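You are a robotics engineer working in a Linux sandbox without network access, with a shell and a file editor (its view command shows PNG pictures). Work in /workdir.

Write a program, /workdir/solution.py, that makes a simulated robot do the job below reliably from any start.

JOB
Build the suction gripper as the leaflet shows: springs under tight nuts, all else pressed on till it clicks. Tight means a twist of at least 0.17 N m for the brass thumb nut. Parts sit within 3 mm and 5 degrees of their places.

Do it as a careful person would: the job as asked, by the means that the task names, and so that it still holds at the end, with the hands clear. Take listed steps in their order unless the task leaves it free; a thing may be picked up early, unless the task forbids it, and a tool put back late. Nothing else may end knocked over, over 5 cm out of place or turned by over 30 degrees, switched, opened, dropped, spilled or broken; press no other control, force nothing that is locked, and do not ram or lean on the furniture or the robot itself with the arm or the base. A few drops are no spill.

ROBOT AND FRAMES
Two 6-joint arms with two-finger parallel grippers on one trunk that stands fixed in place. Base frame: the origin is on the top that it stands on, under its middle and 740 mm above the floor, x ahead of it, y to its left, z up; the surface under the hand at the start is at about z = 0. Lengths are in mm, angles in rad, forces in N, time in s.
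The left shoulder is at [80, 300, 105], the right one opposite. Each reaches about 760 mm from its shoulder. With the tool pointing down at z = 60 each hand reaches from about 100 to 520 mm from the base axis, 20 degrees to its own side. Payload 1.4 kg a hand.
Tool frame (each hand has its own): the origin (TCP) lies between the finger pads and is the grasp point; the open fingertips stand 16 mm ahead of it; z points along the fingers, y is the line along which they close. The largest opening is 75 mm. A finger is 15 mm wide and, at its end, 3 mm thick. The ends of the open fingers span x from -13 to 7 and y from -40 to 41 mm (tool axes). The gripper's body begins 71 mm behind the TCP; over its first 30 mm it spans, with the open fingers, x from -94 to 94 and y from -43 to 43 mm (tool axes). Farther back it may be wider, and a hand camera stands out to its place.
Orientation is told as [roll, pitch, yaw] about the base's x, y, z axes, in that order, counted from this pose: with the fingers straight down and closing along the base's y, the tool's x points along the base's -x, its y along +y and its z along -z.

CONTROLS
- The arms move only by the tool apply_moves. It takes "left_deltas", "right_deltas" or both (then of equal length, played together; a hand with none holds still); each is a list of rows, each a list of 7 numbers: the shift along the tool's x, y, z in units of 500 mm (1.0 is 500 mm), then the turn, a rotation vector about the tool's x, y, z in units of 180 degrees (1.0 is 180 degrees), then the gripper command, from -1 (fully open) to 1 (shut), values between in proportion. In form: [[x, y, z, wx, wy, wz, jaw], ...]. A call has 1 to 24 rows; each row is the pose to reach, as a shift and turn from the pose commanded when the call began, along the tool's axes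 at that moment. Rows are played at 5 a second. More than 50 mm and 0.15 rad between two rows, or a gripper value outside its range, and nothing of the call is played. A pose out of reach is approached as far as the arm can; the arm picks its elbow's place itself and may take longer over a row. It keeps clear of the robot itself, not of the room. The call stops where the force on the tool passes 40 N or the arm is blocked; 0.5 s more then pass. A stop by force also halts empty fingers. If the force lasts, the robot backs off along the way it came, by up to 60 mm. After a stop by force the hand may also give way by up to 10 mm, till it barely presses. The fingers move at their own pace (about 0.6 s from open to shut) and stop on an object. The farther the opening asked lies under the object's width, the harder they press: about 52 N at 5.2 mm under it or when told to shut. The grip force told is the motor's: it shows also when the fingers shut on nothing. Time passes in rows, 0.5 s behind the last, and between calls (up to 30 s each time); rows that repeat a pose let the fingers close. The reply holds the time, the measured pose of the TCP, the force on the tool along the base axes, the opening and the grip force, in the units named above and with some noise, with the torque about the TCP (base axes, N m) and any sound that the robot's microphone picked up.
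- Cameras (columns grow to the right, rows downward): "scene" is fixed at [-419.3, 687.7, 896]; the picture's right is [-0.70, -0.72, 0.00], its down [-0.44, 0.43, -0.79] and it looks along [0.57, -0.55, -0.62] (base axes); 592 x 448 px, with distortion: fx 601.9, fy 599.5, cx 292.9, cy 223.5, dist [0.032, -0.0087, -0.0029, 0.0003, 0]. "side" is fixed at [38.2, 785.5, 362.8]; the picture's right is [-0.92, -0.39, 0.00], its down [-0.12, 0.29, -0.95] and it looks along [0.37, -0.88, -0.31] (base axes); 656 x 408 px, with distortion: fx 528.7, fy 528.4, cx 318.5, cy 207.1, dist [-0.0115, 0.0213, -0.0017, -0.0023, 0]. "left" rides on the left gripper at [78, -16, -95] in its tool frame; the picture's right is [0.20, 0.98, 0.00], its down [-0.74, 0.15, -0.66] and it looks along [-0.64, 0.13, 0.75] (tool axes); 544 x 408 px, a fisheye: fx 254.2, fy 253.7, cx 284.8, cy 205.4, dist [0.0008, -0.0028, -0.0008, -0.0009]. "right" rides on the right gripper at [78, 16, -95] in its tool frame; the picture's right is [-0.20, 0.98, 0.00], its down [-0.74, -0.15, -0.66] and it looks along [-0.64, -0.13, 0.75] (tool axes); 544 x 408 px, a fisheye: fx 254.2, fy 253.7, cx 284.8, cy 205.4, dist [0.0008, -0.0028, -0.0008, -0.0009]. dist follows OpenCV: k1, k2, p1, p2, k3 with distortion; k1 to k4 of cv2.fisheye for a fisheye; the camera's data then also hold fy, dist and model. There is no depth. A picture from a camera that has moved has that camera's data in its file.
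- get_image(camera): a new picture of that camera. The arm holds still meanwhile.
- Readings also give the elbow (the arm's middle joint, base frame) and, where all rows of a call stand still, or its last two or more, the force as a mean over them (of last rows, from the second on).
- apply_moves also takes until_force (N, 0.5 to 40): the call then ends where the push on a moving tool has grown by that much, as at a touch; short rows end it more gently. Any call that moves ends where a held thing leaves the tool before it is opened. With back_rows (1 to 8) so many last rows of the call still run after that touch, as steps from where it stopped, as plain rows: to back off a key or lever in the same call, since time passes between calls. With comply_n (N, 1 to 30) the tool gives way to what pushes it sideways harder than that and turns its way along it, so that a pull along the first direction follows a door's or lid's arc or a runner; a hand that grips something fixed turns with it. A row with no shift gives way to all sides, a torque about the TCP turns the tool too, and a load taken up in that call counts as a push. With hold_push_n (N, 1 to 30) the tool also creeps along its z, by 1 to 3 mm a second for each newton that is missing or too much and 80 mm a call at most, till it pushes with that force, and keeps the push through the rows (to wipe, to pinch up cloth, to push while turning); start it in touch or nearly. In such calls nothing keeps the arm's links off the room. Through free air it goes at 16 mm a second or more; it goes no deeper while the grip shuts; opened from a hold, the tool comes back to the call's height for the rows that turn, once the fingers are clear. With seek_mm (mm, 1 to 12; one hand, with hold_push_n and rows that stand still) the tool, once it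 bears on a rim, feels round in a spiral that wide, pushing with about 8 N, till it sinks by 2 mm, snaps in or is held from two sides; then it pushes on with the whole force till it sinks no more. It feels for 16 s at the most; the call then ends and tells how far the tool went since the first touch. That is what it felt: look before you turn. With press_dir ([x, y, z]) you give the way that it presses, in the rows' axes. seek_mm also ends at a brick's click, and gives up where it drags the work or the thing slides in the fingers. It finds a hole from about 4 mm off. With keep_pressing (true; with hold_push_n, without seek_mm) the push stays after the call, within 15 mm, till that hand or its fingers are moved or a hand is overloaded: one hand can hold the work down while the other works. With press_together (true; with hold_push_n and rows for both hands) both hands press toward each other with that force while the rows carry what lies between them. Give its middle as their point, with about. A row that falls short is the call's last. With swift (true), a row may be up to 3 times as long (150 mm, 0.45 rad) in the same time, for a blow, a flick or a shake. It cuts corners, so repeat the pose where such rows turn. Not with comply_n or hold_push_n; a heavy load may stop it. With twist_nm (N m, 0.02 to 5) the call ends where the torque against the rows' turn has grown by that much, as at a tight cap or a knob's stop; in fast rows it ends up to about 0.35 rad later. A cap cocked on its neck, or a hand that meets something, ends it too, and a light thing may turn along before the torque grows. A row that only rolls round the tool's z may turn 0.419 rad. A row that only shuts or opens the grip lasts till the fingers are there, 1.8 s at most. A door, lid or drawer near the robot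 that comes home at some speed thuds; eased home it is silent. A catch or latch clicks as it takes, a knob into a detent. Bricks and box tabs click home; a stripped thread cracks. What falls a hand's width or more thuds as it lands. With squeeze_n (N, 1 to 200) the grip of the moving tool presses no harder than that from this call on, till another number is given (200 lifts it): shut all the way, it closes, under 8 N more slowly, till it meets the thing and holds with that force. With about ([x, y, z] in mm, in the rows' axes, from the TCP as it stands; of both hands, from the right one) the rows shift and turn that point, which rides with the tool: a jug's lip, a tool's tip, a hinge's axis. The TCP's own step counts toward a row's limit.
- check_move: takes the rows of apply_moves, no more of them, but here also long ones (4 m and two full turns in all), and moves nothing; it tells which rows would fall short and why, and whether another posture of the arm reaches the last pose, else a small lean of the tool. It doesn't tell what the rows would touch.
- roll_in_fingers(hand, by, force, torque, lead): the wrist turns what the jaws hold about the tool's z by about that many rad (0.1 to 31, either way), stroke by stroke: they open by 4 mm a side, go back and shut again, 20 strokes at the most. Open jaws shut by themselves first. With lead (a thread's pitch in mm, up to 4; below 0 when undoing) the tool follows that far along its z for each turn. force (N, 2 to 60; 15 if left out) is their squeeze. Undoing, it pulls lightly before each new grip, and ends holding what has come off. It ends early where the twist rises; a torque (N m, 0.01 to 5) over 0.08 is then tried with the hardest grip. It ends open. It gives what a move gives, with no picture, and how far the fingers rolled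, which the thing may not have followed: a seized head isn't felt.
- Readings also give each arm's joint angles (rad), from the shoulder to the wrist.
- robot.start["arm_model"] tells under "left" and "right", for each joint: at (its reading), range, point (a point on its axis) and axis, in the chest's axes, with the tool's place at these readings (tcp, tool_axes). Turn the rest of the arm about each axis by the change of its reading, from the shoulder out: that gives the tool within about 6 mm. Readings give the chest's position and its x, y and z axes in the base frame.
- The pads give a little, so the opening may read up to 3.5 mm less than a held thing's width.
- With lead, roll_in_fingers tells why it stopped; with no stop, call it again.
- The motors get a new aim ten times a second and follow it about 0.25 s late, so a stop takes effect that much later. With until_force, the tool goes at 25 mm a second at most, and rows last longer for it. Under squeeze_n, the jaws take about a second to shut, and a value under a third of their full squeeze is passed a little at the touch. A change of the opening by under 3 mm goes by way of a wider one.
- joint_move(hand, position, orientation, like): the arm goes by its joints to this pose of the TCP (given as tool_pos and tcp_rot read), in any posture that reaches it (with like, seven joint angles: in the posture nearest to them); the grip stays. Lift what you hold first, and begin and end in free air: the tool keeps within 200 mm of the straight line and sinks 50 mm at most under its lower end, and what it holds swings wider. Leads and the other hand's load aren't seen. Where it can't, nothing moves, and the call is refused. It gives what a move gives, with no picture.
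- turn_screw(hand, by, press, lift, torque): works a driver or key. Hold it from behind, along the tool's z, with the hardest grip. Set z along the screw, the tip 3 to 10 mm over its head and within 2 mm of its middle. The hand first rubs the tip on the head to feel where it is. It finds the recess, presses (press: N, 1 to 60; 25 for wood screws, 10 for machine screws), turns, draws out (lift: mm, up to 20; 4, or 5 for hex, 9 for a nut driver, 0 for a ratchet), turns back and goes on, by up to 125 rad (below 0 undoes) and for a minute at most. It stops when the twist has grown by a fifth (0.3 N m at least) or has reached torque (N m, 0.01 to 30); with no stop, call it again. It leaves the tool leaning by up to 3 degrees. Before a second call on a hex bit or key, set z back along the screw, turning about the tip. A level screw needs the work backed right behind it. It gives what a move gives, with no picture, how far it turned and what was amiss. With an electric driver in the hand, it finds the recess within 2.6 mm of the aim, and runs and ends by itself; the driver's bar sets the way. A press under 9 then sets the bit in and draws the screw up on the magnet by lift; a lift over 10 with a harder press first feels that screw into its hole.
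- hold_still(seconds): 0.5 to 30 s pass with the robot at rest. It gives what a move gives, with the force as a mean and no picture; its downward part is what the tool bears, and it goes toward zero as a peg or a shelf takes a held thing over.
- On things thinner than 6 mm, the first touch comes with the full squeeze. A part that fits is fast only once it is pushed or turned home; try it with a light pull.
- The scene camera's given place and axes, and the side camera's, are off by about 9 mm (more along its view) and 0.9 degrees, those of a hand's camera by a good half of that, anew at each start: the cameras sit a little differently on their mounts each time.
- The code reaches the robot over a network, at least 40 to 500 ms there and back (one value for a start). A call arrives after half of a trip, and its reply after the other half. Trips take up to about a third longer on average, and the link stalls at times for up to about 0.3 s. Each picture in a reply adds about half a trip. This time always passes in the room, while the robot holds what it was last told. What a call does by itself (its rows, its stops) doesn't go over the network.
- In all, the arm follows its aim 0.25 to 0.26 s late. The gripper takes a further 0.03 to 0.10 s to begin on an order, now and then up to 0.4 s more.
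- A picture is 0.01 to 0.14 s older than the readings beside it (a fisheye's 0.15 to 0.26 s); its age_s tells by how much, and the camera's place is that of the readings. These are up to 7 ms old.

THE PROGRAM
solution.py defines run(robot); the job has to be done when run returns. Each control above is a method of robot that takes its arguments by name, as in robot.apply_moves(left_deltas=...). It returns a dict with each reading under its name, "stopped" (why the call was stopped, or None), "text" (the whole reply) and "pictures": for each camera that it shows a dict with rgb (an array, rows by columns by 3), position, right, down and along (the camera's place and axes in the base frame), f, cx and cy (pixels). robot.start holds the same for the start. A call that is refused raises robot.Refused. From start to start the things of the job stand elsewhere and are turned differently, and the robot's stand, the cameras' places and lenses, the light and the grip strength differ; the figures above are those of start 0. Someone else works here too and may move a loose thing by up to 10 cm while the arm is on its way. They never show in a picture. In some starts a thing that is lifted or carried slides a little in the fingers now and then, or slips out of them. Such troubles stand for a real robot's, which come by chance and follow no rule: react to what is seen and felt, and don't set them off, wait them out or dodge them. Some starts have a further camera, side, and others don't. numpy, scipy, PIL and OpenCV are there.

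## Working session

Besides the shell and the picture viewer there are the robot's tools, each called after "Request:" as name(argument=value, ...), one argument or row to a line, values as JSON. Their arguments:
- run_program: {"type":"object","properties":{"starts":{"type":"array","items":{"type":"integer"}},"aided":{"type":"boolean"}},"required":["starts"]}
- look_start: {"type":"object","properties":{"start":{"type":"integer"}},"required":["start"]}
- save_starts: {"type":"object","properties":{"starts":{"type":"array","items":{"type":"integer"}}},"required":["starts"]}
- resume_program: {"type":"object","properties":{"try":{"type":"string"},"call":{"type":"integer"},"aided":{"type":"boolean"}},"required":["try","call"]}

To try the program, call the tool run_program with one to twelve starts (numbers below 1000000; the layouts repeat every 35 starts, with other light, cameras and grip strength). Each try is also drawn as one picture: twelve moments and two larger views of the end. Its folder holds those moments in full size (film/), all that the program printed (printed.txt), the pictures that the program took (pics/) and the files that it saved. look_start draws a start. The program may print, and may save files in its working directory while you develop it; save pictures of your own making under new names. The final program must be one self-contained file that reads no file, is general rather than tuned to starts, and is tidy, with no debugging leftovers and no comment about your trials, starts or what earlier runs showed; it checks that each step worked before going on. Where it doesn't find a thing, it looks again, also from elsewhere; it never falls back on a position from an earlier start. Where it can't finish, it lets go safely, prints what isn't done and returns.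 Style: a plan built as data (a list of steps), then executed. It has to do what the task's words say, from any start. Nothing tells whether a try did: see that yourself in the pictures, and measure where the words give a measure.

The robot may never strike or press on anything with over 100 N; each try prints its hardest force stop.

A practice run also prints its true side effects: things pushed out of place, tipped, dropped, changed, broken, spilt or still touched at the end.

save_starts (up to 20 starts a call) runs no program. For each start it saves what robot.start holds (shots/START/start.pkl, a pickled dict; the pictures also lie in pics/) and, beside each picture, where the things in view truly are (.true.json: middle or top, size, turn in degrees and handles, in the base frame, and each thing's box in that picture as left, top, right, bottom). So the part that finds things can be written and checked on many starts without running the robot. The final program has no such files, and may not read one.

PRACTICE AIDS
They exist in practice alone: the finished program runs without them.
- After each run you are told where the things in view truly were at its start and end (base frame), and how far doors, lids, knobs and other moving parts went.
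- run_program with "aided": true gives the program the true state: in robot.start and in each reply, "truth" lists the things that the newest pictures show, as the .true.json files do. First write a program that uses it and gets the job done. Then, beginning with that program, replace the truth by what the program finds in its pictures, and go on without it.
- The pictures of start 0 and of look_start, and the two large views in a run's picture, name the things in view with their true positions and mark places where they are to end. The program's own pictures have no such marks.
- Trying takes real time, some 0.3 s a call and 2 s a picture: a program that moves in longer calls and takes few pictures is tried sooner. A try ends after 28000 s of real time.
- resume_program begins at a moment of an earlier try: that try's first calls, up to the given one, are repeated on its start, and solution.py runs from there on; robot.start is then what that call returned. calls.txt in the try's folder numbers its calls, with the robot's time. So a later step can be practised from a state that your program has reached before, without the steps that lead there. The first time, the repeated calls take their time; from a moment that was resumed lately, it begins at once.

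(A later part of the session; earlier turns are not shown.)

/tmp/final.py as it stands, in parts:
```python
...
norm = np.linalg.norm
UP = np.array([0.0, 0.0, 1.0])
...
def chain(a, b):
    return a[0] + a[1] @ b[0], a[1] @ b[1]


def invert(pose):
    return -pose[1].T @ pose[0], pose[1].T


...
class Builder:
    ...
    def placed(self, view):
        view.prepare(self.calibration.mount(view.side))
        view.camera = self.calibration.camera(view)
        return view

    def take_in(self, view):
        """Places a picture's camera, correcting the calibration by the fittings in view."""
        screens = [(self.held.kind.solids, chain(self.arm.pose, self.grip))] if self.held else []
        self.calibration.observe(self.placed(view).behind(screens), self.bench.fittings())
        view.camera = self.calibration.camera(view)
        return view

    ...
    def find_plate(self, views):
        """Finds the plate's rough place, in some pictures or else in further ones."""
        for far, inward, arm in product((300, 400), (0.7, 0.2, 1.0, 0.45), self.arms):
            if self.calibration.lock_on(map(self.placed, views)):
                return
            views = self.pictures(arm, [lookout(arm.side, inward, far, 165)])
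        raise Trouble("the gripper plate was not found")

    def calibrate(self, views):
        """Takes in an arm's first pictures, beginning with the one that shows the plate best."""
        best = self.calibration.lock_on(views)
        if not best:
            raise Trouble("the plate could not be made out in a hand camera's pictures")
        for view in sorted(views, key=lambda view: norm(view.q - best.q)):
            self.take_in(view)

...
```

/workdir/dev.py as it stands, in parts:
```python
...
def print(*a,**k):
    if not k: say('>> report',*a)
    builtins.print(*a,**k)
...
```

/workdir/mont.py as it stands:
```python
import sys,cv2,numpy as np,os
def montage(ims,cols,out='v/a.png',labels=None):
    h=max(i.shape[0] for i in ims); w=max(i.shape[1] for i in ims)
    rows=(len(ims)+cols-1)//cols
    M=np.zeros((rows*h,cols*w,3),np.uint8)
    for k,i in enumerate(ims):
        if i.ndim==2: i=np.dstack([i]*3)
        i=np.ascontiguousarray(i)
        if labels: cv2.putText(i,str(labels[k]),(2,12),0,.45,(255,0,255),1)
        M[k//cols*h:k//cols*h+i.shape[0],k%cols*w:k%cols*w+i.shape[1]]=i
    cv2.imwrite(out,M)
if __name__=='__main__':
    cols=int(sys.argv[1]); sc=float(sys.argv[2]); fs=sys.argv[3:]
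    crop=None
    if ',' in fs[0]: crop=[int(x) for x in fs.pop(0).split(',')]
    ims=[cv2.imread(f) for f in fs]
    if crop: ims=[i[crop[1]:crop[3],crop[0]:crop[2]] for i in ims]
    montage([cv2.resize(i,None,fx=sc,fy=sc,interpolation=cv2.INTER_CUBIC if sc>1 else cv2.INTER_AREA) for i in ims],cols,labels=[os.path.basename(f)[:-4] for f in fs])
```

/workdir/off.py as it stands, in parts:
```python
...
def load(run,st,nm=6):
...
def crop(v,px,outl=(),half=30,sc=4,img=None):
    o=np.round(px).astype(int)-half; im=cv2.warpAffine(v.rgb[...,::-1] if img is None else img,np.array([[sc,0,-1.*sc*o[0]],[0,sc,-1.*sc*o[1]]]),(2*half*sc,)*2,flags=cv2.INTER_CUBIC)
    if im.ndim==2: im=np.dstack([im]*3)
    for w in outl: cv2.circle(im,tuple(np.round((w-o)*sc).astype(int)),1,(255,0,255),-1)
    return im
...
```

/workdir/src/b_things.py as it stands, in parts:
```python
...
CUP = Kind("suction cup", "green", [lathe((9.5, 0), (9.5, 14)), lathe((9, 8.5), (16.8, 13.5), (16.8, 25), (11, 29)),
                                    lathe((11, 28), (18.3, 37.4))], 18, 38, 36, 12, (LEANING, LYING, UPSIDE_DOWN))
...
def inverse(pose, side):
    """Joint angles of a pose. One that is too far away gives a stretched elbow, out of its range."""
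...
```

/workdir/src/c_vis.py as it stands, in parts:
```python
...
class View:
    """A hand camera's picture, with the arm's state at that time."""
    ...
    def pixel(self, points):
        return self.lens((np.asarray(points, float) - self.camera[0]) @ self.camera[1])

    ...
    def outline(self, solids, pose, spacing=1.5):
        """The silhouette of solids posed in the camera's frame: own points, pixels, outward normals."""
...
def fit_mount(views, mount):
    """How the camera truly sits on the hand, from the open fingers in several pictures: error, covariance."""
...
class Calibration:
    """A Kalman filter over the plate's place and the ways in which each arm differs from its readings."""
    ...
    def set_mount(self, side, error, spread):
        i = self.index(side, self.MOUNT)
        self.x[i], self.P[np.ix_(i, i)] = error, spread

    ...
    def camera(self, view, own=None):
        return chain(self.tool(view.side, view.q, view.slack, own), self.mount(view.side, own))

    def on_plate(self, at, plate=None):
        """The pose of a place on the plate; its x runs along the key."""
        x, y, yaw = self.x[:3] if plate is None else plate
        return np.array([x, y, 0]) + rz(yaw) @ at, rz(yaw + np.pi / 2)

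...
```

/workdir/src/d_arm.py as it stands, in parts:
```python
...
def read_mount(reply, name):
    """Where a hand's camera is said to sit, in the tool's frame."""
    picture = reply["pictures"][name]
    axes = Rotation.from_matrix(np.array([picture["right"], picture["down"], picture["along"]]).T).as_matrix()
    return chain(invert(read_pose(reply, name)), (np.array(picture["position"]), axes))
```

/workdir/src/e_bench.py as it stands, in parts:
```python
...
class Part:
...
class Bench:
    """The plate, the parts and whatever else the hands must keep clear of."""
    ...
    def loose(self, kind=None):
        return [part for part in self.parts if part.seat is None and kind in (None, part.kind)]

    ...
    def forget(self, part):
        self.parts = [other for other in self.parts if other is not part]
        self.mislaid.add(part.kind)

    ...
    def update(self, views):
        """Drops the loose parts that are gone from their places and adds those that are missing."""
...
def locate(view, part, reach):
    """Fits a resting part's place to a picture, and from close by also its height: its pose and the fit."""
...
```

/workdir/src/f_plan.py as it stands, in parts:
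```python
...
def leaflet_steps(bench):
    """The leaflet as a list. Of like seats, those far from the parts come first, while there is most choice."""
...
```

```bash
cd /workdir && cat src/f_plan.py; cat src/d_arm.py
```

```text
# ---------------------------------------------------------------- choosing grasps

@dataclass(frozen=True)
class Step:
    """One part of the leaflet: what goes where on the plate, over a pin how long, and how it is made fast."""
    kind: Kind
    seat: tuple
    pin: float
    fastening: str

    def __str__(self):
        return f"{self.kind.name} at ({self.seat[0]}, {self.seat[1]}) on the plate"


@dataclass
class Carry:
    """A way to take a part from where it is to a goal."""
    cost: float
    arm: Arm
    part: Part
    grasp: tuple      # the tool's pose
    opening: float
    goal: tuple       # the part's pose
    final: bool


LEAN_BACK, LEAN_AHEAD = -0.68, 0.7    # beyond these, fingers or camera meet the table before the fingertips do


def pinch_pose(kind, p, yaw, lean, forward_by=0.0):
    """The tool's pose that holds a part standing at p."""
    R = attitude(yaw, lean)
    return p + (kind.pinch + 4 * abs(np.sin(lean))) * UP - R @ (forward_by - 1.5, 0, FINGER_END), R


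def tipping_pose(part, yaw, lean):
    """The tool's pose that holds a fallen part at its middle."""
    R = attitude(yaw, lean)
    beyond = np.clip((part.middle[2] - part.level - 1 - 6 * abs(np.sin(lean))) / np.cos(lean), 0, 8)
    return part.middle - R[:, 2] * (FINGER_END - beyond), R


class Planner:
    LEANS = (0.1, 0.0, 0.2, 0.3, -0.15, 0.4, -0.3, 0.5, -0.45, 0.6, 0.7, 0.8, LEAN_BACK)
    TIPPING_LEANS = (LEAN_AHEAD, LEAN_BACK, 0.55, -0.55, 0.3, -0.3, 0.0)
    SPINS = sorted(np.linspace(-2.2, 2.2, 23), key=abs)
    RELAY_COST = 2.5

    def __init__(self, bench, arms):
        self.bench, self.arms = bench, arms
        self.failed = []    # tool poses that did not work out

    def cost(self, arm, pose, opening, posts, rise):
        """How awkward it is to come straight down to a pose from rise above it."""
        if joint_room(inverse(pose, arm.side)) < -0.15:
            return np.inf
        q, out = arm.joints(pose, 1), self.bench.way_out(pose)
        room = min(joint_room(q), joint_room(arm.joints(raised(pose, rise, out), 1)))
        if room < 0.05:
            return np.inf
        points = hand_points(opening, arm.side) @ pose[1].T + pose[0]
        clear = min(self.bench.gaps(points + out, posts).min(), body_room(q, arm.side, opening) + 4,
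                    self.bench.gaps(wrist_motor(q, arm.side), posts).min() - MOTOR_RADIUS, points[60:, 2].min())
        if out.any():
            plate_half = np.where(points[:, 2:] < PLATE_BOTTOM - 4, FOOT_HALF, PLATE_HALF)
            clear = min(clear, self.bench.gaps(points, posts, plate_half).min())
        if clear < 1.5:
            return np.inf
        tried = sum(norm(p - pose[0]) < 25 and norm(turn_of(R.T @ pose[1])) < 0.3 for p, R in self.failed)
        other_arm = norm((points - shoulder(-arm.side))[:, :2], axis=1).min()
        return (max(10 - clear, 0) ** 2 / 12 + 5 * max(0.15 - room, 0) + 5 * tried ** 2
                + max(10 - self.bench.leaflet_gaps(points).min(), 0) / 5 + max(80 - other_arm, 0) / 5
                + max(distance(arm.side, pose[0]) - 420, 0) / 200 + 4 * max(0.8 - q[2], 0))

    def holds(self, arm, kind, pose, lean, posts, rise, spare):
        """The best way to hold a standing part, for each of its widths: width -> (cost, yaw, tool pose, opening)."""
        p, R = pose
        ahead = heading(arm.side, p)
        if kind is EJECTOR:
            ways = [(wrap(bearing(R[:, 0]) + k * np.pi / 2 - ahead), 50 if k % 2 else kind.width) for k in range(4)]
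        else:
            ways = [(spin, kind.width) for spin in self.SPINS]
        best = {}
        for spin, width in ways:
            for penalty, extra, forward_by in ((0, spare, 0), (0.8, 11, 0), (1.3, 11, 4)):
                penalty += 0.15 * spin ** 2 + 0.5 * (width > kind.width)
                if penalty < best.get(width, (np.inf,))[0]:
                    tool, opening = pinch_pose(kind, p, ahead + spin, lean, forward_by), min(width + extra, FULL_GAP)
                    cost = penalty + self.cost(arm, tool, opening, posts, rise)
                    if cost < best.get(width, (np.inf,))[0]:
                        best[width] = cost, ahead + spin, tool, opening
        return best

    def carry(self, arm, part, goal, rise, final, limit):
        """The best way for an arm to take a standing part to a goal, if one costs less than limit."""
        if max(distance(arm.side, part.pose[0]), distance(arm.side, goal[0])) > 720:
            return None
        posts, best = self.bench.posts(part), None
        for lean in self.LEANS:
            leaning = (10 if final else 5) * (lean - 0.1) ** 2
            if leaning >= limit:
                continue
            puts = self.holds(arm, part.kind, goal, lean, posts, rise, 14)
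            takes = puts and self.holds(arm, part.kind, part.pose, lean, posts, part.kind.height, 20)
            for width in puts.keys() & takes.keys():
                (take, yaw, grasp, opening), (put, new_yaw, _, _) = takes[width], puts[width]
                cost = leaning + take + put + 3 * (final and width > part.kind.width)
                if cost < limit:
                    turned = goal[0], rz(new_yaw - yaw) @ part.pose[1]
                    limit, best = cost, Carry(cost, arm, part, grasp, opening, turned, final)
        return best

    def free_spots(self, part, sides):
        """Places on the table near a part, with room around them, that suit the given arms; the best first."""
        spots = np.array(list(product(range(130, 500, 15), range(-480, 481, 15), (0,))), float)
        room = np.minimum(self.bench.gaps(spots, self.bench.posts(part)), self.bench.leaflet_gaps(spots) - 40)
        cost = np.maximum((75 if part.upright else 110) - room, 0) ** 2 + norm(spots - part.middle, axis=1)
        for side in sides:
            far = norm((spots - shoulder(side))[:, :2], axis=1)
            cost += 0.2 * np.maximum(far - 380, 0) ** 2 + np.maximum(250 - far, 0) ** 2
        chosen = []
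        for spot in spots[np.argsort(cost)[:150]]:
            if all(norm(spot - other) > 50 for other in chosen):
                chosen.append(spot)
        return chosen[:5]

    def relay(self, arm, part, taker, limit):
        """The best way to set a part down where the taker can pick it up easily."""
        for spot in self.free_spots(part, {arm.side, taker.side}):
            way = self.carry(arm, part, (spot, rz(heading(taker.side, spot))), part.kind.height, False, limit)
            if way:
                return way
        return None

    def refuge(self, arm, part, grip, R):
        """The easiest pose in which to leave a held part on the table, with a given attitude but any turn."""
        posts = self.bench.posts(part)
        poses = [resting(part.kind, spot, rz(yaw) @ R)
                 for spot, yaw in product(self.free_spots(part, {arm.side}), np.arange(12) * np.pi / 6)]
        return min(poses, key=lambda pose: self.cost(arm, chain(pose, invert(grip)), FULL_GAP, posts, 25))

    def takes(self, arm, part, posts):
        """Ways to take hold of a fallen part: cost, tool pose, opening."""
        first = bearing(part.pose[1][:, 2]) if part.turnable else heading(arm.side, part.middle)
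        for quarter, skew, lean in product(range(4), (0, 0.4, -0.4), self.TIPPING_LEANS):
            grasp = tipping_pose(part, first + quarter * np.pi / 2 + skew, lean)
            span = round(np.ptp(np.vstack(part.kind.solids) @ part.pose[1].T @ grasp[1][:, 1]))
            for penalty, opening in ((0, min(span + 18, FULL_GAP)), (1.5, min(span + 9, FULL_GAP))):
                cost = penalty + 12 * abs(skew) * part.turnable + self.cost(arm, grasp, opening, posts, 25)
                if cost < np.inf:
                    yield cost, grasp, opening

    def landings(self, arm, kind, grip, spots):
        """Poses in which a held part can be left, the nearer to upright the better: cost, pose."""
        for lean in self.TIPPING_LEANS:
            R = attitude(0, lean) @ grip[1]
            tilt = np.arccos(np.clip(R[2, 2], -1, 1))
            quarters = round(tilt / (np.pi / 2))
            rocking = abs(tilt - quarters * np.pi / 2)
            for spot, spin in product(spots if rocking < 0.36 else (), (1.3, -1.3, 0.8, -0.8, 1.7, -1.7, 0.0)):
                yield 12 * (quarters + rocking), resting(kind, spot, rz(heading(arm.side, spot) + spin) @ R)

    def prospect(self, arm, part, posts):
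        """How awkward it will be to take a part from a pose in such a way that it can be stood up."""
        if part.upright:
            return 0.0
        along = bearing(part.pose[1][:, 2])
        grasps = tipping_pose(part, along, LEAN_BACK), tipping_pose(part, along + np.pi, LEAN_AHEAD)
        return min(20, *(self.cost(arm, grasp, part.kind.width + 25, posts, 25) for grasp in grasps))

    def righting(self, arm, part, limit):
        """The best way for an arm to bring a fallen part nearer to standing, if one costs less than limit."""
        posts, spots, best = self.bench.posts(part), self.free_spots(part, {arm.side}), None
        for take, grasp, opening in sorted(self.takes(arm, part, posts), key=lambda way: way[0]):
            grip = centred(chain(invert(grasp), part.pose), part.kind)[0]
            for put, goal in self.landings(arm, part.kind, grip, spots):
                cost = take + put
                if cost < limit:
                    cost += self.cost(arm, chain(goal, invert(grip)), opening, posts, 25) / 2
                if cost < limit:
                    cost += self.prospect(arm, Part(part.kind, goal), posts)
                if cost < limit:
                    limit, best = cost, Carry(cost, arm, part, grasp, opening, goal, False)
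        return best

    def best(self, step, parts):
        """The best carry for one of some parts: to the seat, by way of the table if that is much easier, or upright."""
        seat, best = self.bench.calibration.on_plate(step.seat), None
        taker = min(self.arms, key=lambda arm: distance(arm.side, seat[0]))
        standing = [part for part in parts if part.upright]
        for arm, part in product(self.arms, standing):
            best = self.carry(arm, part, seat, step.pin + 14, True, best.cost if best else np.inf) or best
        for arm, part in product(self.arms, standing):
            extra = self.RELAY_COST * (1 + 3 * part.relays)
            if not best or best.cost > extra:
                way = self.relay(arm, part, taker, best.cost - extra if best else np.inf)
                if way:
                    best, way.cost = way, way.cost + extra
        for arm, part in product(self.arms, [] if best else parts):
            if not part.upright:
                best = self.righting(arm, part, best.cost if best else np.inf) or best
        return best

    def choose(self, step):
        """The next carry for a step. Parts that have fallen over or onto the plate go first."""
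        parts = self.bench.loose(step.kind)
        strays = [part for part in parts if part.level or not part.upright]
        carry = self.best(step, strays) or self.best(step, [part for part in parts if part not in strays])
        if not carry:
            for part in parts:
                self.bench.forget(part)
            raise Trouble(f"no {step.kind.name} within reach")
        return carry

    def stroke(self, nut):
        """The arm and the tool poses for the longest clockwise stroke round a nut on its stud."""
        posts, p, ways = self.bench.posts(nut), nut.pose[0], []
        for arm, lean in product(self.arms, (0.2, 0.1, 0.3)):
            poses = [pinch_pose(NUT, p, heading(arm.side, p) + spin, lean) for spin in np.linspace(1.8, -1.8, 11)]
            costs = [self.cost(arm, pose, NUT.width + 20, posts, 0) for pose in poses]
            for first, last in product(range(11), repeat=2):
                if last > first + 1:
                    span = slice(first, last + 1)
                    ways.append((last - first - max(costs[span]) - abs(lean - 0.2), arm, poses[span]))
        worth, arm, poses = max(ways, key=lambda way: way[0])
        if worth == -np.inf:
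            raise Trouble("no arm can turn the nut")
        return arm, poses

    def top_press(self, part):
        """The arm, tool pose and opening to press on a part's top. On the ejector the fingers straddle the silencer."""
        opening, height = {EJECTOR: (34, EJECTOR_TOP - PLATE_TOP), CUP: (22, 32)}.get(part.kind, (0, part.kind.height))
        stack = [other for other in self.bench.parts if other.seat and other.seat[:2] == part.seat[:2]]
        posts = self.bench.posts(*stack)
        turns, ways = (np.pi / 2, -np.pi / 2) if part.kind is EJECTOR else np.arange(12) * np.pi / 6, []
        for arm, yaw, lean in product(self.arms, turns, (0.0, 0.2, -0.2, 0.35)):
            R = attitude(bearing(part.pose[1][:, 0]) + yaw, lean)
            pose = part.pose[0] + height * UP - FINGER_END * R[:, 2], R
            ways.append((self.cost(arm, pose, opening, posts, 30) + abs(lean), arm, pose))
        cost, arm, pose = min(ways, key=lambda way: way[0])
        if cost == np.inf:
            raise Trouble(f"no arm can press on the {part.kind.name}")
        return arm, pose, opening


def likeliest_offset(misses):
    """Where a hole most likely is, given the offsets at which it was not."""
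    grid = np.mgrid[-5:5.1:0.25, -5:5.1:0.25].reshape(2, -1).T
    odds = np.exp(-(grid ** 2).sum(1) / (2 * 1.1 ** 2)) + 0.03 * np.exp(-(grid ** 2).sum(1) / (2 * 2.5 ** 2))
    for miss in misses:
        odds *= 1 - 0.95 * np.exp(-((grid - miss) ** 2).sum(1) / (2 * 0.9 ** 2))
    return grid[cv2.GaussianBlur(odds.reshape(41, 41), (0, 0), 3).argmax()]


def leaflet_steps(bench):
    """The leaflet as a list. Of like seats, those far from the parts come first, while there is most choice."""
    def each(kind, places, height, pin, fastening):
        parts = [part.middle for part in bench.loose(kind)]
        steps = [Step(kind, (*at, height), pin, fastening) for at in places]
        return sorted(steps, key=lambda s: -sum(abs(p[1] - bench.calibration.on_plate(s.seat)[0][1]) for p in parts))

    return (each(CAP, PORTS, PLATE_TOP, PORT.height, "click")
            + each(EJECTOR, [KEY_AT], PLATE_TOP, KEY.height, "click")
            + each(SILENCER, [KEY_AT], EJECTOR_TOP, PORT.height, "click")
            + each(PROBE, [PEG_AT], PLATE_TOP, PEG.height, "click")
            + each(SPRING, STUDS, PLATE_TOP, STUD_TOP - PLATE_TOP, "slide")
            + each(NUT, STUDS, SPRING_TOP, STUD_TOP - SPRING_TOP, "screw")
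            + each(CUP, STUDS, STUD_TOP - TIP.height, TIP.height, "click"))


# ---------------------------------------------------------------- moving an arm

PAD = np.array([-1.5, 0.0, 10.0])


class Arm:
    """One arm. Its joints trail their aims by friction, so each aim is set ahead by that much."""
    STIFFNESS = np.array([80, 80, 80, 10, 10, 10])    # N m / rad

    def __init__(self, robot, side, calibration, sounds):
        self.robot, self.side, self.calibration, self.sounds = robot, side, calibration, sounds
        self.name = "left" if side > 0 else "right"
        self.opening = FULL_GAP
        self.friction = np.ones(6)
        self.slack = np.zeros(6)
        self.aim = self.q = inverse(read_pose(robot.start, self.name), side)
        self.read(robot.start)

    def read(self, reply):
        self.reply, before = reply, self.q
        self.q = inverse(read_pose(reply, self.name), self.side)
        self.gap = reply[self.name + "_finger_gap"]
        self.force = np.array(reply[self.name + "_contact_force"])
        self.twist = reply[self.name + "_moment"][2]
        lag, drift = self.aim - self.q, (self.q - before) / Calibration.BACKLASH
        self.slack = np.where(abs(lag) > 0.004, np.sign(lag), np.clip(self.slack + drift, -1, 1))
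        self.listen(reply)

    def listen(self, reply):
        for line in reply["text"].split("\n"):
            if line.startswith("heard:"):
                self.sounds.update(line.replace(",", " ").split()[1:])

    @property
    def pose(self):
        return self.calibration.tool(self.side, self.q, self.slack)

    def lag(self, q, way):
        """How far joints that turn these ways (1, -1 or 0) trail their aims."""
        reach = distance(self.side, forward(q, self.side)[0])
        usual = np.where(way > 0, (6, 4 + 0.043 * reach, 17, 20, 15, 11), (6, 0.075 * reach, 20, 22, 15, 11))
        return way * self.friction * usual / 1000

    def joints(self, pose, rounds=3):
        return self.calibration.joints(self.side, pose, self.slack, rounds)

    def eased(self, pose):
        """The joints for a pose, tipped outward as far as it takes to reach it; close to the base, about the wrist."""
        outward, across, _ = rz(heading(self.side, pose[0])).T
        lever = np.interp(distance(self.side, pose[0]), (140, 175), (HAND, 0))
        for tip in np.arange(0, 1.3, 0.04):
            tipped = pose[0] + tip * lever * outward, turn(-tip * across) @ pose[1]
            q = self.joints(tipped, 1)
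            if q[3] < JOINT_MAX[3] - 0.045 and q[2] > JOINT_MIN[2] + 0.1:
                break
        return np.clip(self.joints(tipped), JOINT_MIN + 0.03, JOINT_MAX - 0.03)

    def play(self, aims, **options):
        """Sends joint aims as rows, with more rows between those that lie too far apart."""
        steps, pace = [self.aim], 3.2 if options.get("swift") else 1
        for aim in np.clip(aims, JOINT_MIN + 0.012, JOINT_MAX - 0.012):
            a, b = forward(steps[-1], self.side), forward(aim, self.side)
            count = int(max(norm(a[0] - b[0]) / 42, norm(turn_of(a[1].T @ b[1])) / 0.135) / pace) + 1
            steps += list(np.linspace(steps[-1], aim, count + 1)[1:])
        for first in range(1, len(steps), 24):
            batch, back = steps[first:first + 24], invert(forward(self.aim, self.side))
            moves = [chain(back, forward(aim, self.side)) for aim in batch]
            jaw = 1 - 2 * self.opening / FULL_GAP
            rows = [[*(p / 500).tolist(), *(turn_of(R) / np.pi).tolist(), jaw] for p, R in moves]
            try:
                reply = self.robot.apply_moves(**{self.name + "_deltas": rows}, **options)
            except self.robot.Refused as refusal:
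                raise Trouble(f"a move of the {self.name} arm was refused: {refusal}") from refusal
            self.aim = batch[-1]
            self.read(reply)
            if self.reply["stopped"] or "out of reach" in self.reply["text"]:
                why = self.reply["stopped"] or "a pose was out of reach"
                self.regain()
                raise Stopped(f"the {self.name} arm was stopped: {why}")

    def regain(self):
        """Gives the arm a known aim again after a call that has changed it."""
        self.aim = np.clip(self.q, JOINT_MIN + 0.03, JOINT_MAX - 0.03)
        p, R = forward(self.aim, self.side)
        angles = Rotation.from_matrix(R @ DOWN).as_euler("xyz")
        with suppress(self.robot.Refused):
            self.read(self.robot.joint_move(hand=self.name, position=p.tolist(), orientation=angles.tolist(),
                                            like=self.reply[self.name + "_joint angles"]))

    def follow(self, path, rest=1, load=None, **options):
        """Goes through joint readings, pushing with a load if one is given. Returns how each joint last turned."""
        aims, last, way, still = [], self.q, np.zeros(6), True
        for q in path:
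            moving = abs(q - last) > 0.002
            way = np.where(moving, np.sign(q - last), way)
            lead = Calibration.BACKLASH * (way - self.slack) * abs(way) + self.lag(q, way)
            if load is not None:
                lead += self.strain(q, PAD, load)
            # The joints only set off together if each has first taken up its friction.
            if still and moving.any():
                aims.append(last + lead)
            last, still = np.where(moving, q, last), not moving.any()
            aims.append(last + lead)
        self.play(aims + aims[-1:] * rest, **options)
        return way

    def strain(self, q, point, force, twist=0.0):
        """How far beyond q the aims must lie for a point of the tool's frame to push, and to twist clockwise."""
        def work(x):
            p, R = forward(x, self.side)
            return (p + R @ point) @ force / 1000 - turn_of(R @ forward(q, self.side)[1].T)[2] * twist

        return slope(work, q)[1] / self.STIFFNESS

    def line(self, start, end, step=33.0):
        """Joint readings along a straight line, bent where it would pass close by the arm's base."""
        turns = [turn_of(rz(-heading(self.side, p)) @ R @ DOWN) for p, R in (start, end)]
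        nearest = min(220, distance(self.side, start[0]), distance(self.side, end[0]))
        sweep = heading(self.side, end[0]) - heading(self.side, start[0])
        count = int(max(norm(end[0] - start[0]) / step, norm(turns[1] - turns[0] + sweep * UP) / 0.115)) + 1
        path = []
        for share in np.arange(1, count + 1) / count:
            p = start[0] + share * (end[0] - start[0])
            outward = rz(heading(self.side, p))
            p = p + outward[:, 0] * max(nearest - distance(self.side, p), 0)
            path.append(self.eased((p, outward @ turn(turns[0] + share * (turns[1] - turns[0])) @ DOWN)))
        return path

    def glide(self, pose, step=25.0):
        self.follow(self.line(self.pose, pose, step))

    def travel(self, pose, height):
        """Goes up to a height, across, and down to a pose."""
        start = self.pose
        up, over = (raised(end, max(height - end[0][2], 0)) for end in (start, pose))
        path = []
        for a, b, step in ((start, up, 22), (up, over, 36), (over, pose, 25)):
            if norm(a[0] - b[0]) > 2 or not np.allclose(a[1], b[1]):
                path += self.line(a, b, step)
                path += path[-1:]
        way = self.follow(path or [self.q])
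        usual = self.lag(self.q, way)
        self.friction *= 1 + 0.1 * np.clip((self.aim - self.q - usual) * usual / (usual ** 2 + 0.006 ** 2), -0.5, 0.5)

    def settle(self, pose, within, step=25.0):
        """Glides to a pose and corrects what is left."""
        for _ in range(4):
            self.glide(pose, step)
            left = norm(self.pose[0] - pose[0])
            if left < within:
                return
            if left > 15:
                raise Trouble(f"something is in the way of the {self.name} arm")

    def set_opening(self, opening, rows=2, **options):
        self.opening = opening
        self.play([self.aim] * rows, **options)

    def look(self):
        reply = self.robot.get_image(camera=self.name)
        self.listen(reply)
        return View(reply["pictures"][self.name], self.side, self.q, self.slack, self.gap)


def read_pose(reply, name):
    return np.array(reply[name + "_tool_pos"]), Rotation.from_euler("xyz", reply[name + "_tcp_rot"]).as_matrix() @ DOWN


def read_mount(reply, name):
    """Where a hand's camera is said to sit, in the tool's frame."""
    picture = reply["pictures"][name]
    axes = Rotation.from_matrix(np.array([picture["right"], picture["down"], picture["along"]]).T).as_matrix()
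    return chain(invert(read_pose(reply, name)), (np.array(picture["position"]), axes))
```

```bash
cd /workdir && cat off.py; wc -l runs/035_start192/calls.txt; tail -5 runs/035_start192/calls.txt | cut -c1-200; ls runs/035_start192/pics/*.png | tail -130 | xargs -n1 basename | tr '\n' ' '; cat $(ls runs/035_start192/pics/*.json | tail -1)
```

```text
import os,pickle,time,sys
exec(''.join(open('src/'+f).read() for f in sorted(os.listdir('src'))))
import lay,devplates
from mont import montage
np.set_printoptions(precision=2,suppress=True,linewidth=220)
def load(run,st,nm=6):
    s0=pickle.load(open(f'shots/{st}/start.pkl','rb')); cal=Calibration({1:read_mount(s0,'left'),-1:read_mount(s0,'right')}); V=[]
    for e in pickle.load(open(f'runs/{run}/views.pkl','rb')):
        v=View(e['pic'],e['side'],e['q'],e['slack'],e['gap']); v.tag=e['tag']; v.truth=e['truth']; V.append(v)
    for sg in(1,-1):
        vs=[v for v in V if v.side==sg and v.gap>74][:nm]
        if vs: cal.set_mount(sg,*fit_mount(vs,cal.mounts[sg]))
    cal.x[:2]=devplates.devplate(lay.things(st)); cal.P[:3,:3]=np.diag([.01,.01,1e-8])
    for v in V: v.prepare(cal.mount(v.side)); v.camera=cal.camera(v)
    return cal,V
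def crop(v,px,outl=(),half=30,sc=4,img=None):
    o=np.round(px).astype(int)-half; im=cv2.warpAffine(v.rgb[...,::-1] if img is None else img,np.array([[sc,0,-1.*sc*o[0]],[0,sc,-1.*sc*o[1]]]),(2*half*sc,)*2,flags=cv2.INTER_CUBIC)
    if im.ndim==2: im=np.dstack([im]*3)
    for w in outl: cv2.circle(im,tuple(np.round((w-o)*sc).astype(int)),1,(255,0,255),-1)
    return im
def load2(run):
    import glob
    V=[]
    for n,e in enumerate(pickle.load(open(glob.glob(f'runs/{run}*/views.pkl')[0],'rb'))):
        if 'camera' not in e: continue
        pic=dict(e['pic']); pic['rgb']=cv2.imdecode(pic['rgb'],1)
        v=View(pic,e['side'],e['q'],e['slack'],e['gap']); v.e=e; v.n=n; v.tag=e['tag']; v.truth=e['truth']; v.camera=e['camera']; v.mount=e['mount']; V.append(v)
    return V
class FakeCal:
    def __init__(s,pl): s.x=np.array(pl)
    on_plate=Calibration.on_plate
def mkview(e):
    pic=dict(e['pic']); pic['rgb']=cv2.imdecode(pic['rgb'],1)
    v=View(pic,e['side'],e['q'],e['slack'],e['gap']); v.camera=e['camera']; v.prepare(e['mount']); v.e=e; return v
KN={k.name:k for k in KIT}
1254 runs/035_start192/calls.txt
1250 2755.2 s apply_moves
1251 2756.0 s apply_moves
1252 2757.4 s apply_moves
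1253 2760.2 s apply_moves
1254 2765.2 s apply_moves
412_right.png 414_right.png 416_right.png 418_right.png 421_right.png 423_right.png 425_right.png 428_right.png 430_right.png 433_right.png 435_right.png 441_right.png 452_right.png 454_right.png 456_right.png 458_right.png 460_right.png 463_right.png 465_right.png 467_right.png 470_right.png 472_right.png 474_right.png 478_right.png 483_right.png 488_right.png 495_right.png 497_right.png 499_right.png 501_right.png 503_right.png 506_right.png 508_right.png 511_right.png 514_right.png 524_right.png 560_right.png 562_right.png 567_right.png 571_right.png 583_right.png 620_left.png 623_left.png 626_left.png 635_left.png 637_left.png 639_left.png 641_left.png 643_left.png 645_left.png 647_left.png 650_left.png 654_left.png 661_left.png 663_left.png 665_left.png 668_left.png 670_left.png 674_left.png 676_left.png 679_left.png 683_left.png 690_left.png 692_left.png 694_left.png 696_left.png 699_left.png 702_left.png 704_left.png 707_left.png 710_left.png 720_left.png 781_left.png 784_left.png 787_left.png 790_left.png 799_left.png 847_left.png 849_left.png 851_left.png 853_left.png 855_left.png 858_left.png 860_left.png 862_left.png 864_left.png 866_left.png 868_left.png 870_left.png 872_left.png 874_left.png 877_left.png 879_left.png 881_left.png 885_right.png 887_right.png 889_right.png 891_right.png 893_right.png 895_right.png 897_right.png 899_right.png 901_right.png 903_right.png 905_right.png 907_right.png 909_right.png 911_right.png 917_right.png 921_right.png 929_right.png 931_right.png 933_right.png 935_right.png 937_right.png 940_right.png 942_right.png 945_right.png 953_right.png 955_right.png 957_right.png 959_right.png 961_right.png 963_right.png 966_right.png 972_right.png 975_right.png 985_right.png 988_right.png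 994_right.png {"position": [260.9, -405.8, 97.8], "right": [0.6977, 0.7156, 0.0334], "down": [0.3959, -0.424, 0.8146], "along": [0.597, -0.5552, -0.5791], "f": 254.2, "cx": 284.8, "cy": 205.4, "fy": 253.7, "dist": [0.0008, -0.0028, -0.0008, -0.0009], "model": "fisheye", "age_s": 0.166}
```

```bash
cd /workdir && cat > t30.py <<'E'
from off import *
import glob,json
D='runs/035_start192/pics/'
fs=sorted(glob.glob(D+'*_right.png'),key=lambda f:int(os.path.basename(f).split('_')[0]))
T={int(l.split()[0]):float(l.split()[1]) for l in open('runs/035_start192/calls.txt') if l.split()[0].isdigit()}
ims=[]
for f in fs:
    n=int(os.path.basename(f).split('_')[0])
    if n<int(sys.argv[1]): continue
    j=json.load(open(f[:-3]+'json')); j['rgb']=cv2.imread(f)[...,::-1]
    v=View(j,-1,None,None,75); v.camera=np.array(j['position']),np.array([j['right'],j['down'],j['along']]).T
    P=np.array([432,-318,18.])
    px=v.pixel(P)
    far=norm(P-v.camera[0])
    half=int(80*254/far)
    im=crop(v,px,half=half,sc=2)
    im=cv2.resize(im,(150,150),interpolation=cv2.INTER_AREA)
    cv2.putText(im,f'{n} {T.get(n,0):.0f}s z{v.camera[0][2]:.0f}',(2,12),0,0.42,(255,0,255),1)
    ims.append(im)
print(len(ims))
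ims=ims[:int(sys.argv[2])]
while len(ims)%10: ims.append(ims[0]*0)
cv2.imwrite('v/a.png',np.vstack([np.hstack(ims[i:i+10]) for i in range(0,len(ims),10)]))
E
timeout 100 python3 t30.py 1000 70
```

```text
55
```

View /workdir/v/a.png

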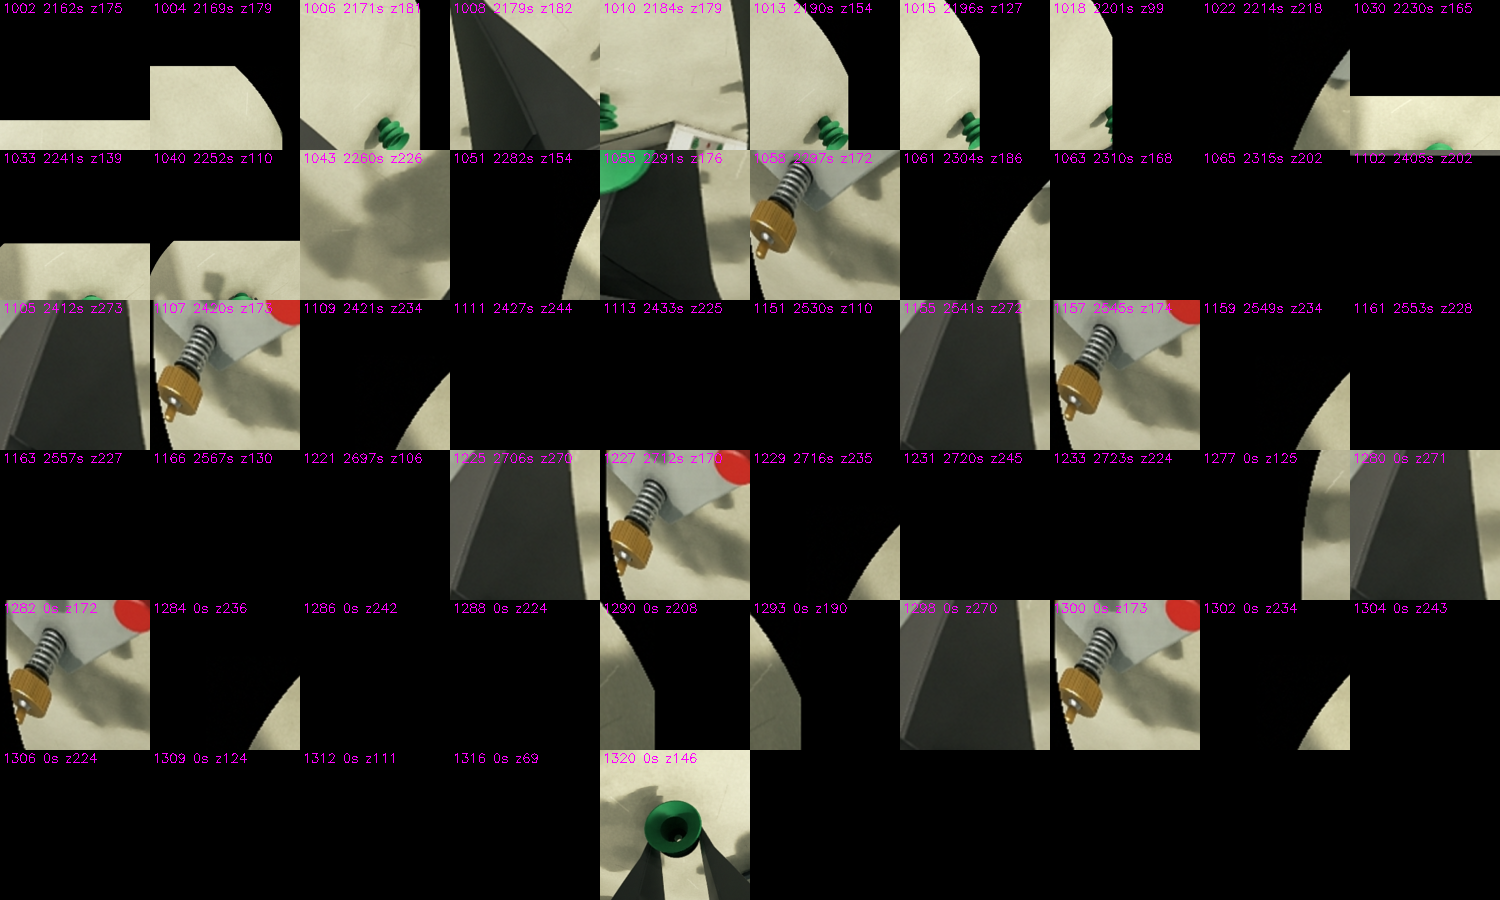

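```bash
cd /workdir && cat > t31.py <<'E'
import glob,json,os,sys,cv2,numpy as np
D=glob.glob(f'runs/{sys.argv[1]}*')[0]+'/pics/'
fs=sorted(glob.glob(D+'*.png'),key=lambda f:int(os.path.basename(f).split('_')[0]))
if sys.argv[2]=='list':
    print(' '.join(os.path.basename(f)[:-4].replace('_right','r').replace('_left','l') for f in fs if int(os.path.basename(f).split('_')[0])>=int(sys.argv[3]))); sys.exit()
want=[int(a) for a in sys.argv[3:]]; cols=int(sys.argv[2]); w=1600//cols
ims=[]
for f in fs:
    n=int(os.path.basename(f).split('_')[0])
    if n not in want: continue
    im=cv2.resize(cv2.imread(f),(w,w*3//4),interpolation=cv2.INTER_AREA)
    cv2.putText(im,os.path.basename(f)[:-4],(2,14),0,0.5,(255,0,255),1)
    ims.append(im)
while len(ims)%cols: ims.append(ims[0]*0)
cv2.imwrite('v/a.png',np.vstack([np.hstack(ims[i:i+cols]) for i in range(0,len(ims),cols)]))
E
python3 t31.py 035_start192 list 1040
```

```text
1040r 1043r 1051r 1055r 1058r 1061r 1063r 1065r 1071l 1075l 1078l 1080l 1082l 1085l 1089l 1091l 1093l 1095l 1097l 1102r 1105r 1107r 1109r 1111r 1113r 1119l 1123l 1126l 1129l 1131l 1133l 1138l 1140l 1142l 1144l 1146l 1151r 1155r 1157r 1159r 1161r 1163r 1166r 1173l 1177l 1180l 1182l 1185l 1188l 1191l 1194l 1196l 1199l 1202l 1204l 1208l 1210l 1212l 1214l 1216l 1221r 1225r 1227r 1229r 1231r 1233r 1240l 1244l 1247l 1250l 1253l 1255l 1258l 1262l 1265l 1267l 1270l 1272l 1277r 1280r 1282r 1284r 1286r 1288r 1290r 1293r 1298r 1300r 1302r 1304r 1306r 1309r 1312r 1316r 1320r
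```

```bash
cd /workdir && python3 t31.py 035_start192 5 1051 1055 1058 1061 1063 1065 1071 1075 1078 1080 1082 1085 1089 1091 1093 1095 1097 1102 1105 1107
```

```text
(no output)
```

View /workdir/v/a.png

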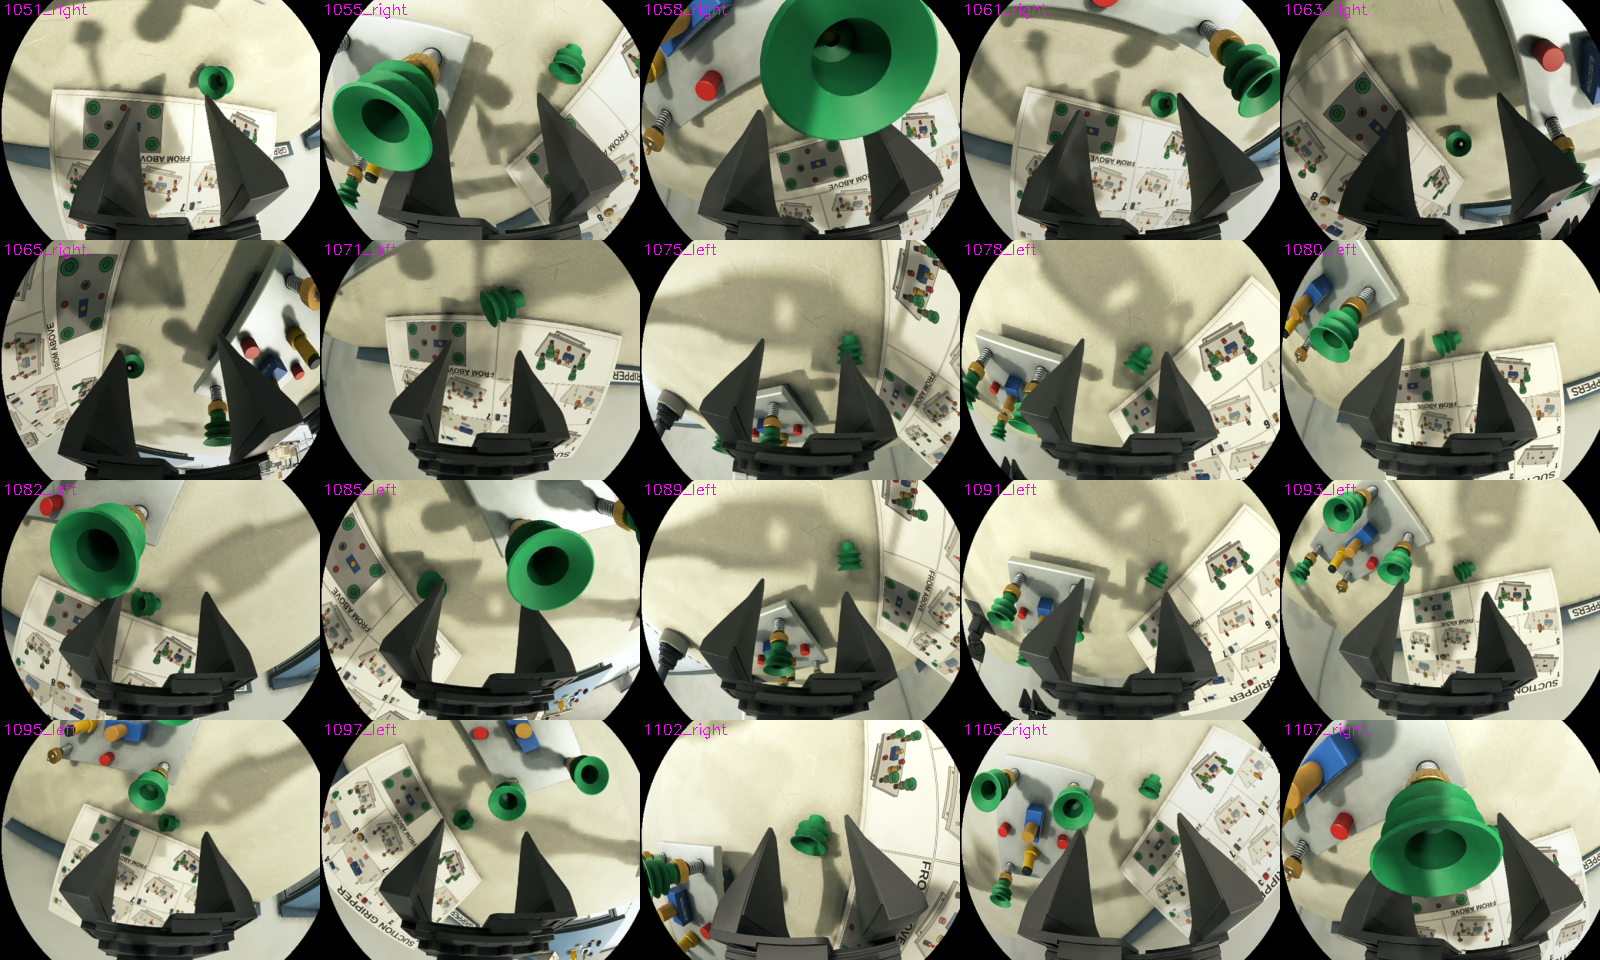

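```bash
cd /workdir && cat > rp.py <<'E'
from off import *
import glob,json
def pics(run):
    D=glob.glob(f'runs/{run}*')[0]+'/pics/'
    out={}
    for f in glob.glob(D+'*.png'):
        n,name=os.path.basename(f)[:-4].split('_')
        if name in('left','right') and int(n)>0: out[int(n)]=(f,name)
    return dict(sorted(out.items()))
s0=pickle.load(open('shots/0/start.pkl','rb')); MO={1:read_mount(s0,'left'),-1:read_mount(s0,'right')}
def mv(fn,gap=75):
    f,name=fn
    j=json.load(open(f[:-3]+'json')); j['rgb']=cv2.imread(f)[...,::-1].copy(); side=1 if name=='left' else -1
    cam=np.array(j['position']),Rotation.from_matrix(np.array([j['right'],j['down'],j['along']]).T).as_matrix()
    q=inverse(chain(cam,invert(MO[side])),side)
    return View(j,side,q,np.zeros(6),gap)
def boot(run):
    P=pics(run); ns=list(P)
    b=Builder.__new__(Builder); b.calibration=Calibration(MO); b.bench=Bench(b.calibration); b.held=None
    views=[mv(P[n]) for n in ns[:24]]
    for k,sd in enumerate((1,-1)): b.calibration.set_mount(sd,*fit_mount(views[7*k:7*k+7],MO[sd]))
    b.find_plate(views[:14])
    for sd in(-1,1): b.calibrate([b.placed(v) for v in views if v.side==sd])
    return b,P
E
cat > t32.py <<'E'
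from rp import *
b,P=boot('035_start192'); bench=b.bench
print(b.calibration.x[:3])
for s in leaflet_steps(bench):
    if not(s.kind is CUP and s.seat[:2]==(45,-85)): bench.parts.append(Part(s.kind,b.calibration.on_plate(s.seat),s.seat,True))
bench.upset[CUP]=UP
G=[[1055,1058,1061,1063,1065],[1071],[1075,1078,1080,1082,1085],[1089,1091,1093,1095,1097],[1102],[1105,1107,1109,1111,1113],[1119],[1123,1126,1129,1131,1133],[1138,1140,1142,1144,1146],[1151],[1155,1157,1159,1161,1163],[1166],[1173]]
ims=[]
for g in G:
    V=[b.take_in(mv(P[n],75 if len(g)>1 else 55)) for n in g]
    old=bench.loose()
    if len(g)==1 and old:
        v=V[0]; p=old[0]
        ims.append(crop(v,v.pixel(p.middle),v.outline(CUP.solids,chain(invert(v.camera),p.pose))[1],half=75,sc=2))
        for reach in (2+6*254/norm(p.middle-v.camera[0]),50):
            pose,fit=locate(v,p,reach); print('   reach',round(reach),pose[0]-p.pose[0],round(fit.support,2),round(fit.visible,2))
        ims.append(crop(v,v.pixel(p.middle),v.outline(CUP.solids,chain(invert(v.camera),pose))[1],half=75,sc=2))
    else:
        for p in old: bench.forget(p)
    bench.update(V)
    print(g,V[0].side,[(p in old,p.middle,p.pose[1][:,2],p.sure,round(p.seen_from)) for p in bench.loose()])
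montage(ims,4)
E
cat mont.py | head -12; timeout 300 python3 t32.py
```

```text
import sys,cv2,numpy as np,os
def montage(ims,cols,out='v/a.png',labels=None):
    h=max(i.shape[0] for i in ims); w=max(i.shape[1] for i in ims)
    rows=(len(ims)+cols-1)//cols
    M=np.zeros((rows*h,cols*w,3),np.uint8)
    for k,i in enumerate(ims):
        if i.ndim==2: i=np.dstack([i]*3)
        i=np.ascontiguousarray(i)
        if labels: cv2.putText(i,str(labels[k]),(2,12),0,.45,(255,0,255),1)
        M[k//cols*h:k//cols*h+i.shape[0],k%cols*w:k%cols*w+i.shape[1]]=i
    cv2.imwrite(out,M)
if __name__=='__main__':Traceback (most recent call last):
  File "/workdir/t32.py", line 2, in <module>
    b,P=boot('035_start192'); bench=b.bench
        ~~~~^^^^^^^^^^^^^^^^
  File "/workdir/rp.py", line 22, in boot
    b.find_plate(views[:14])
    ~~~~~~~~~~~~^^^^^^^^^^^^
  File "<string>", line 1556, in find_plate
AttributeError: 'Builder' object has no attribute 'arms'
```

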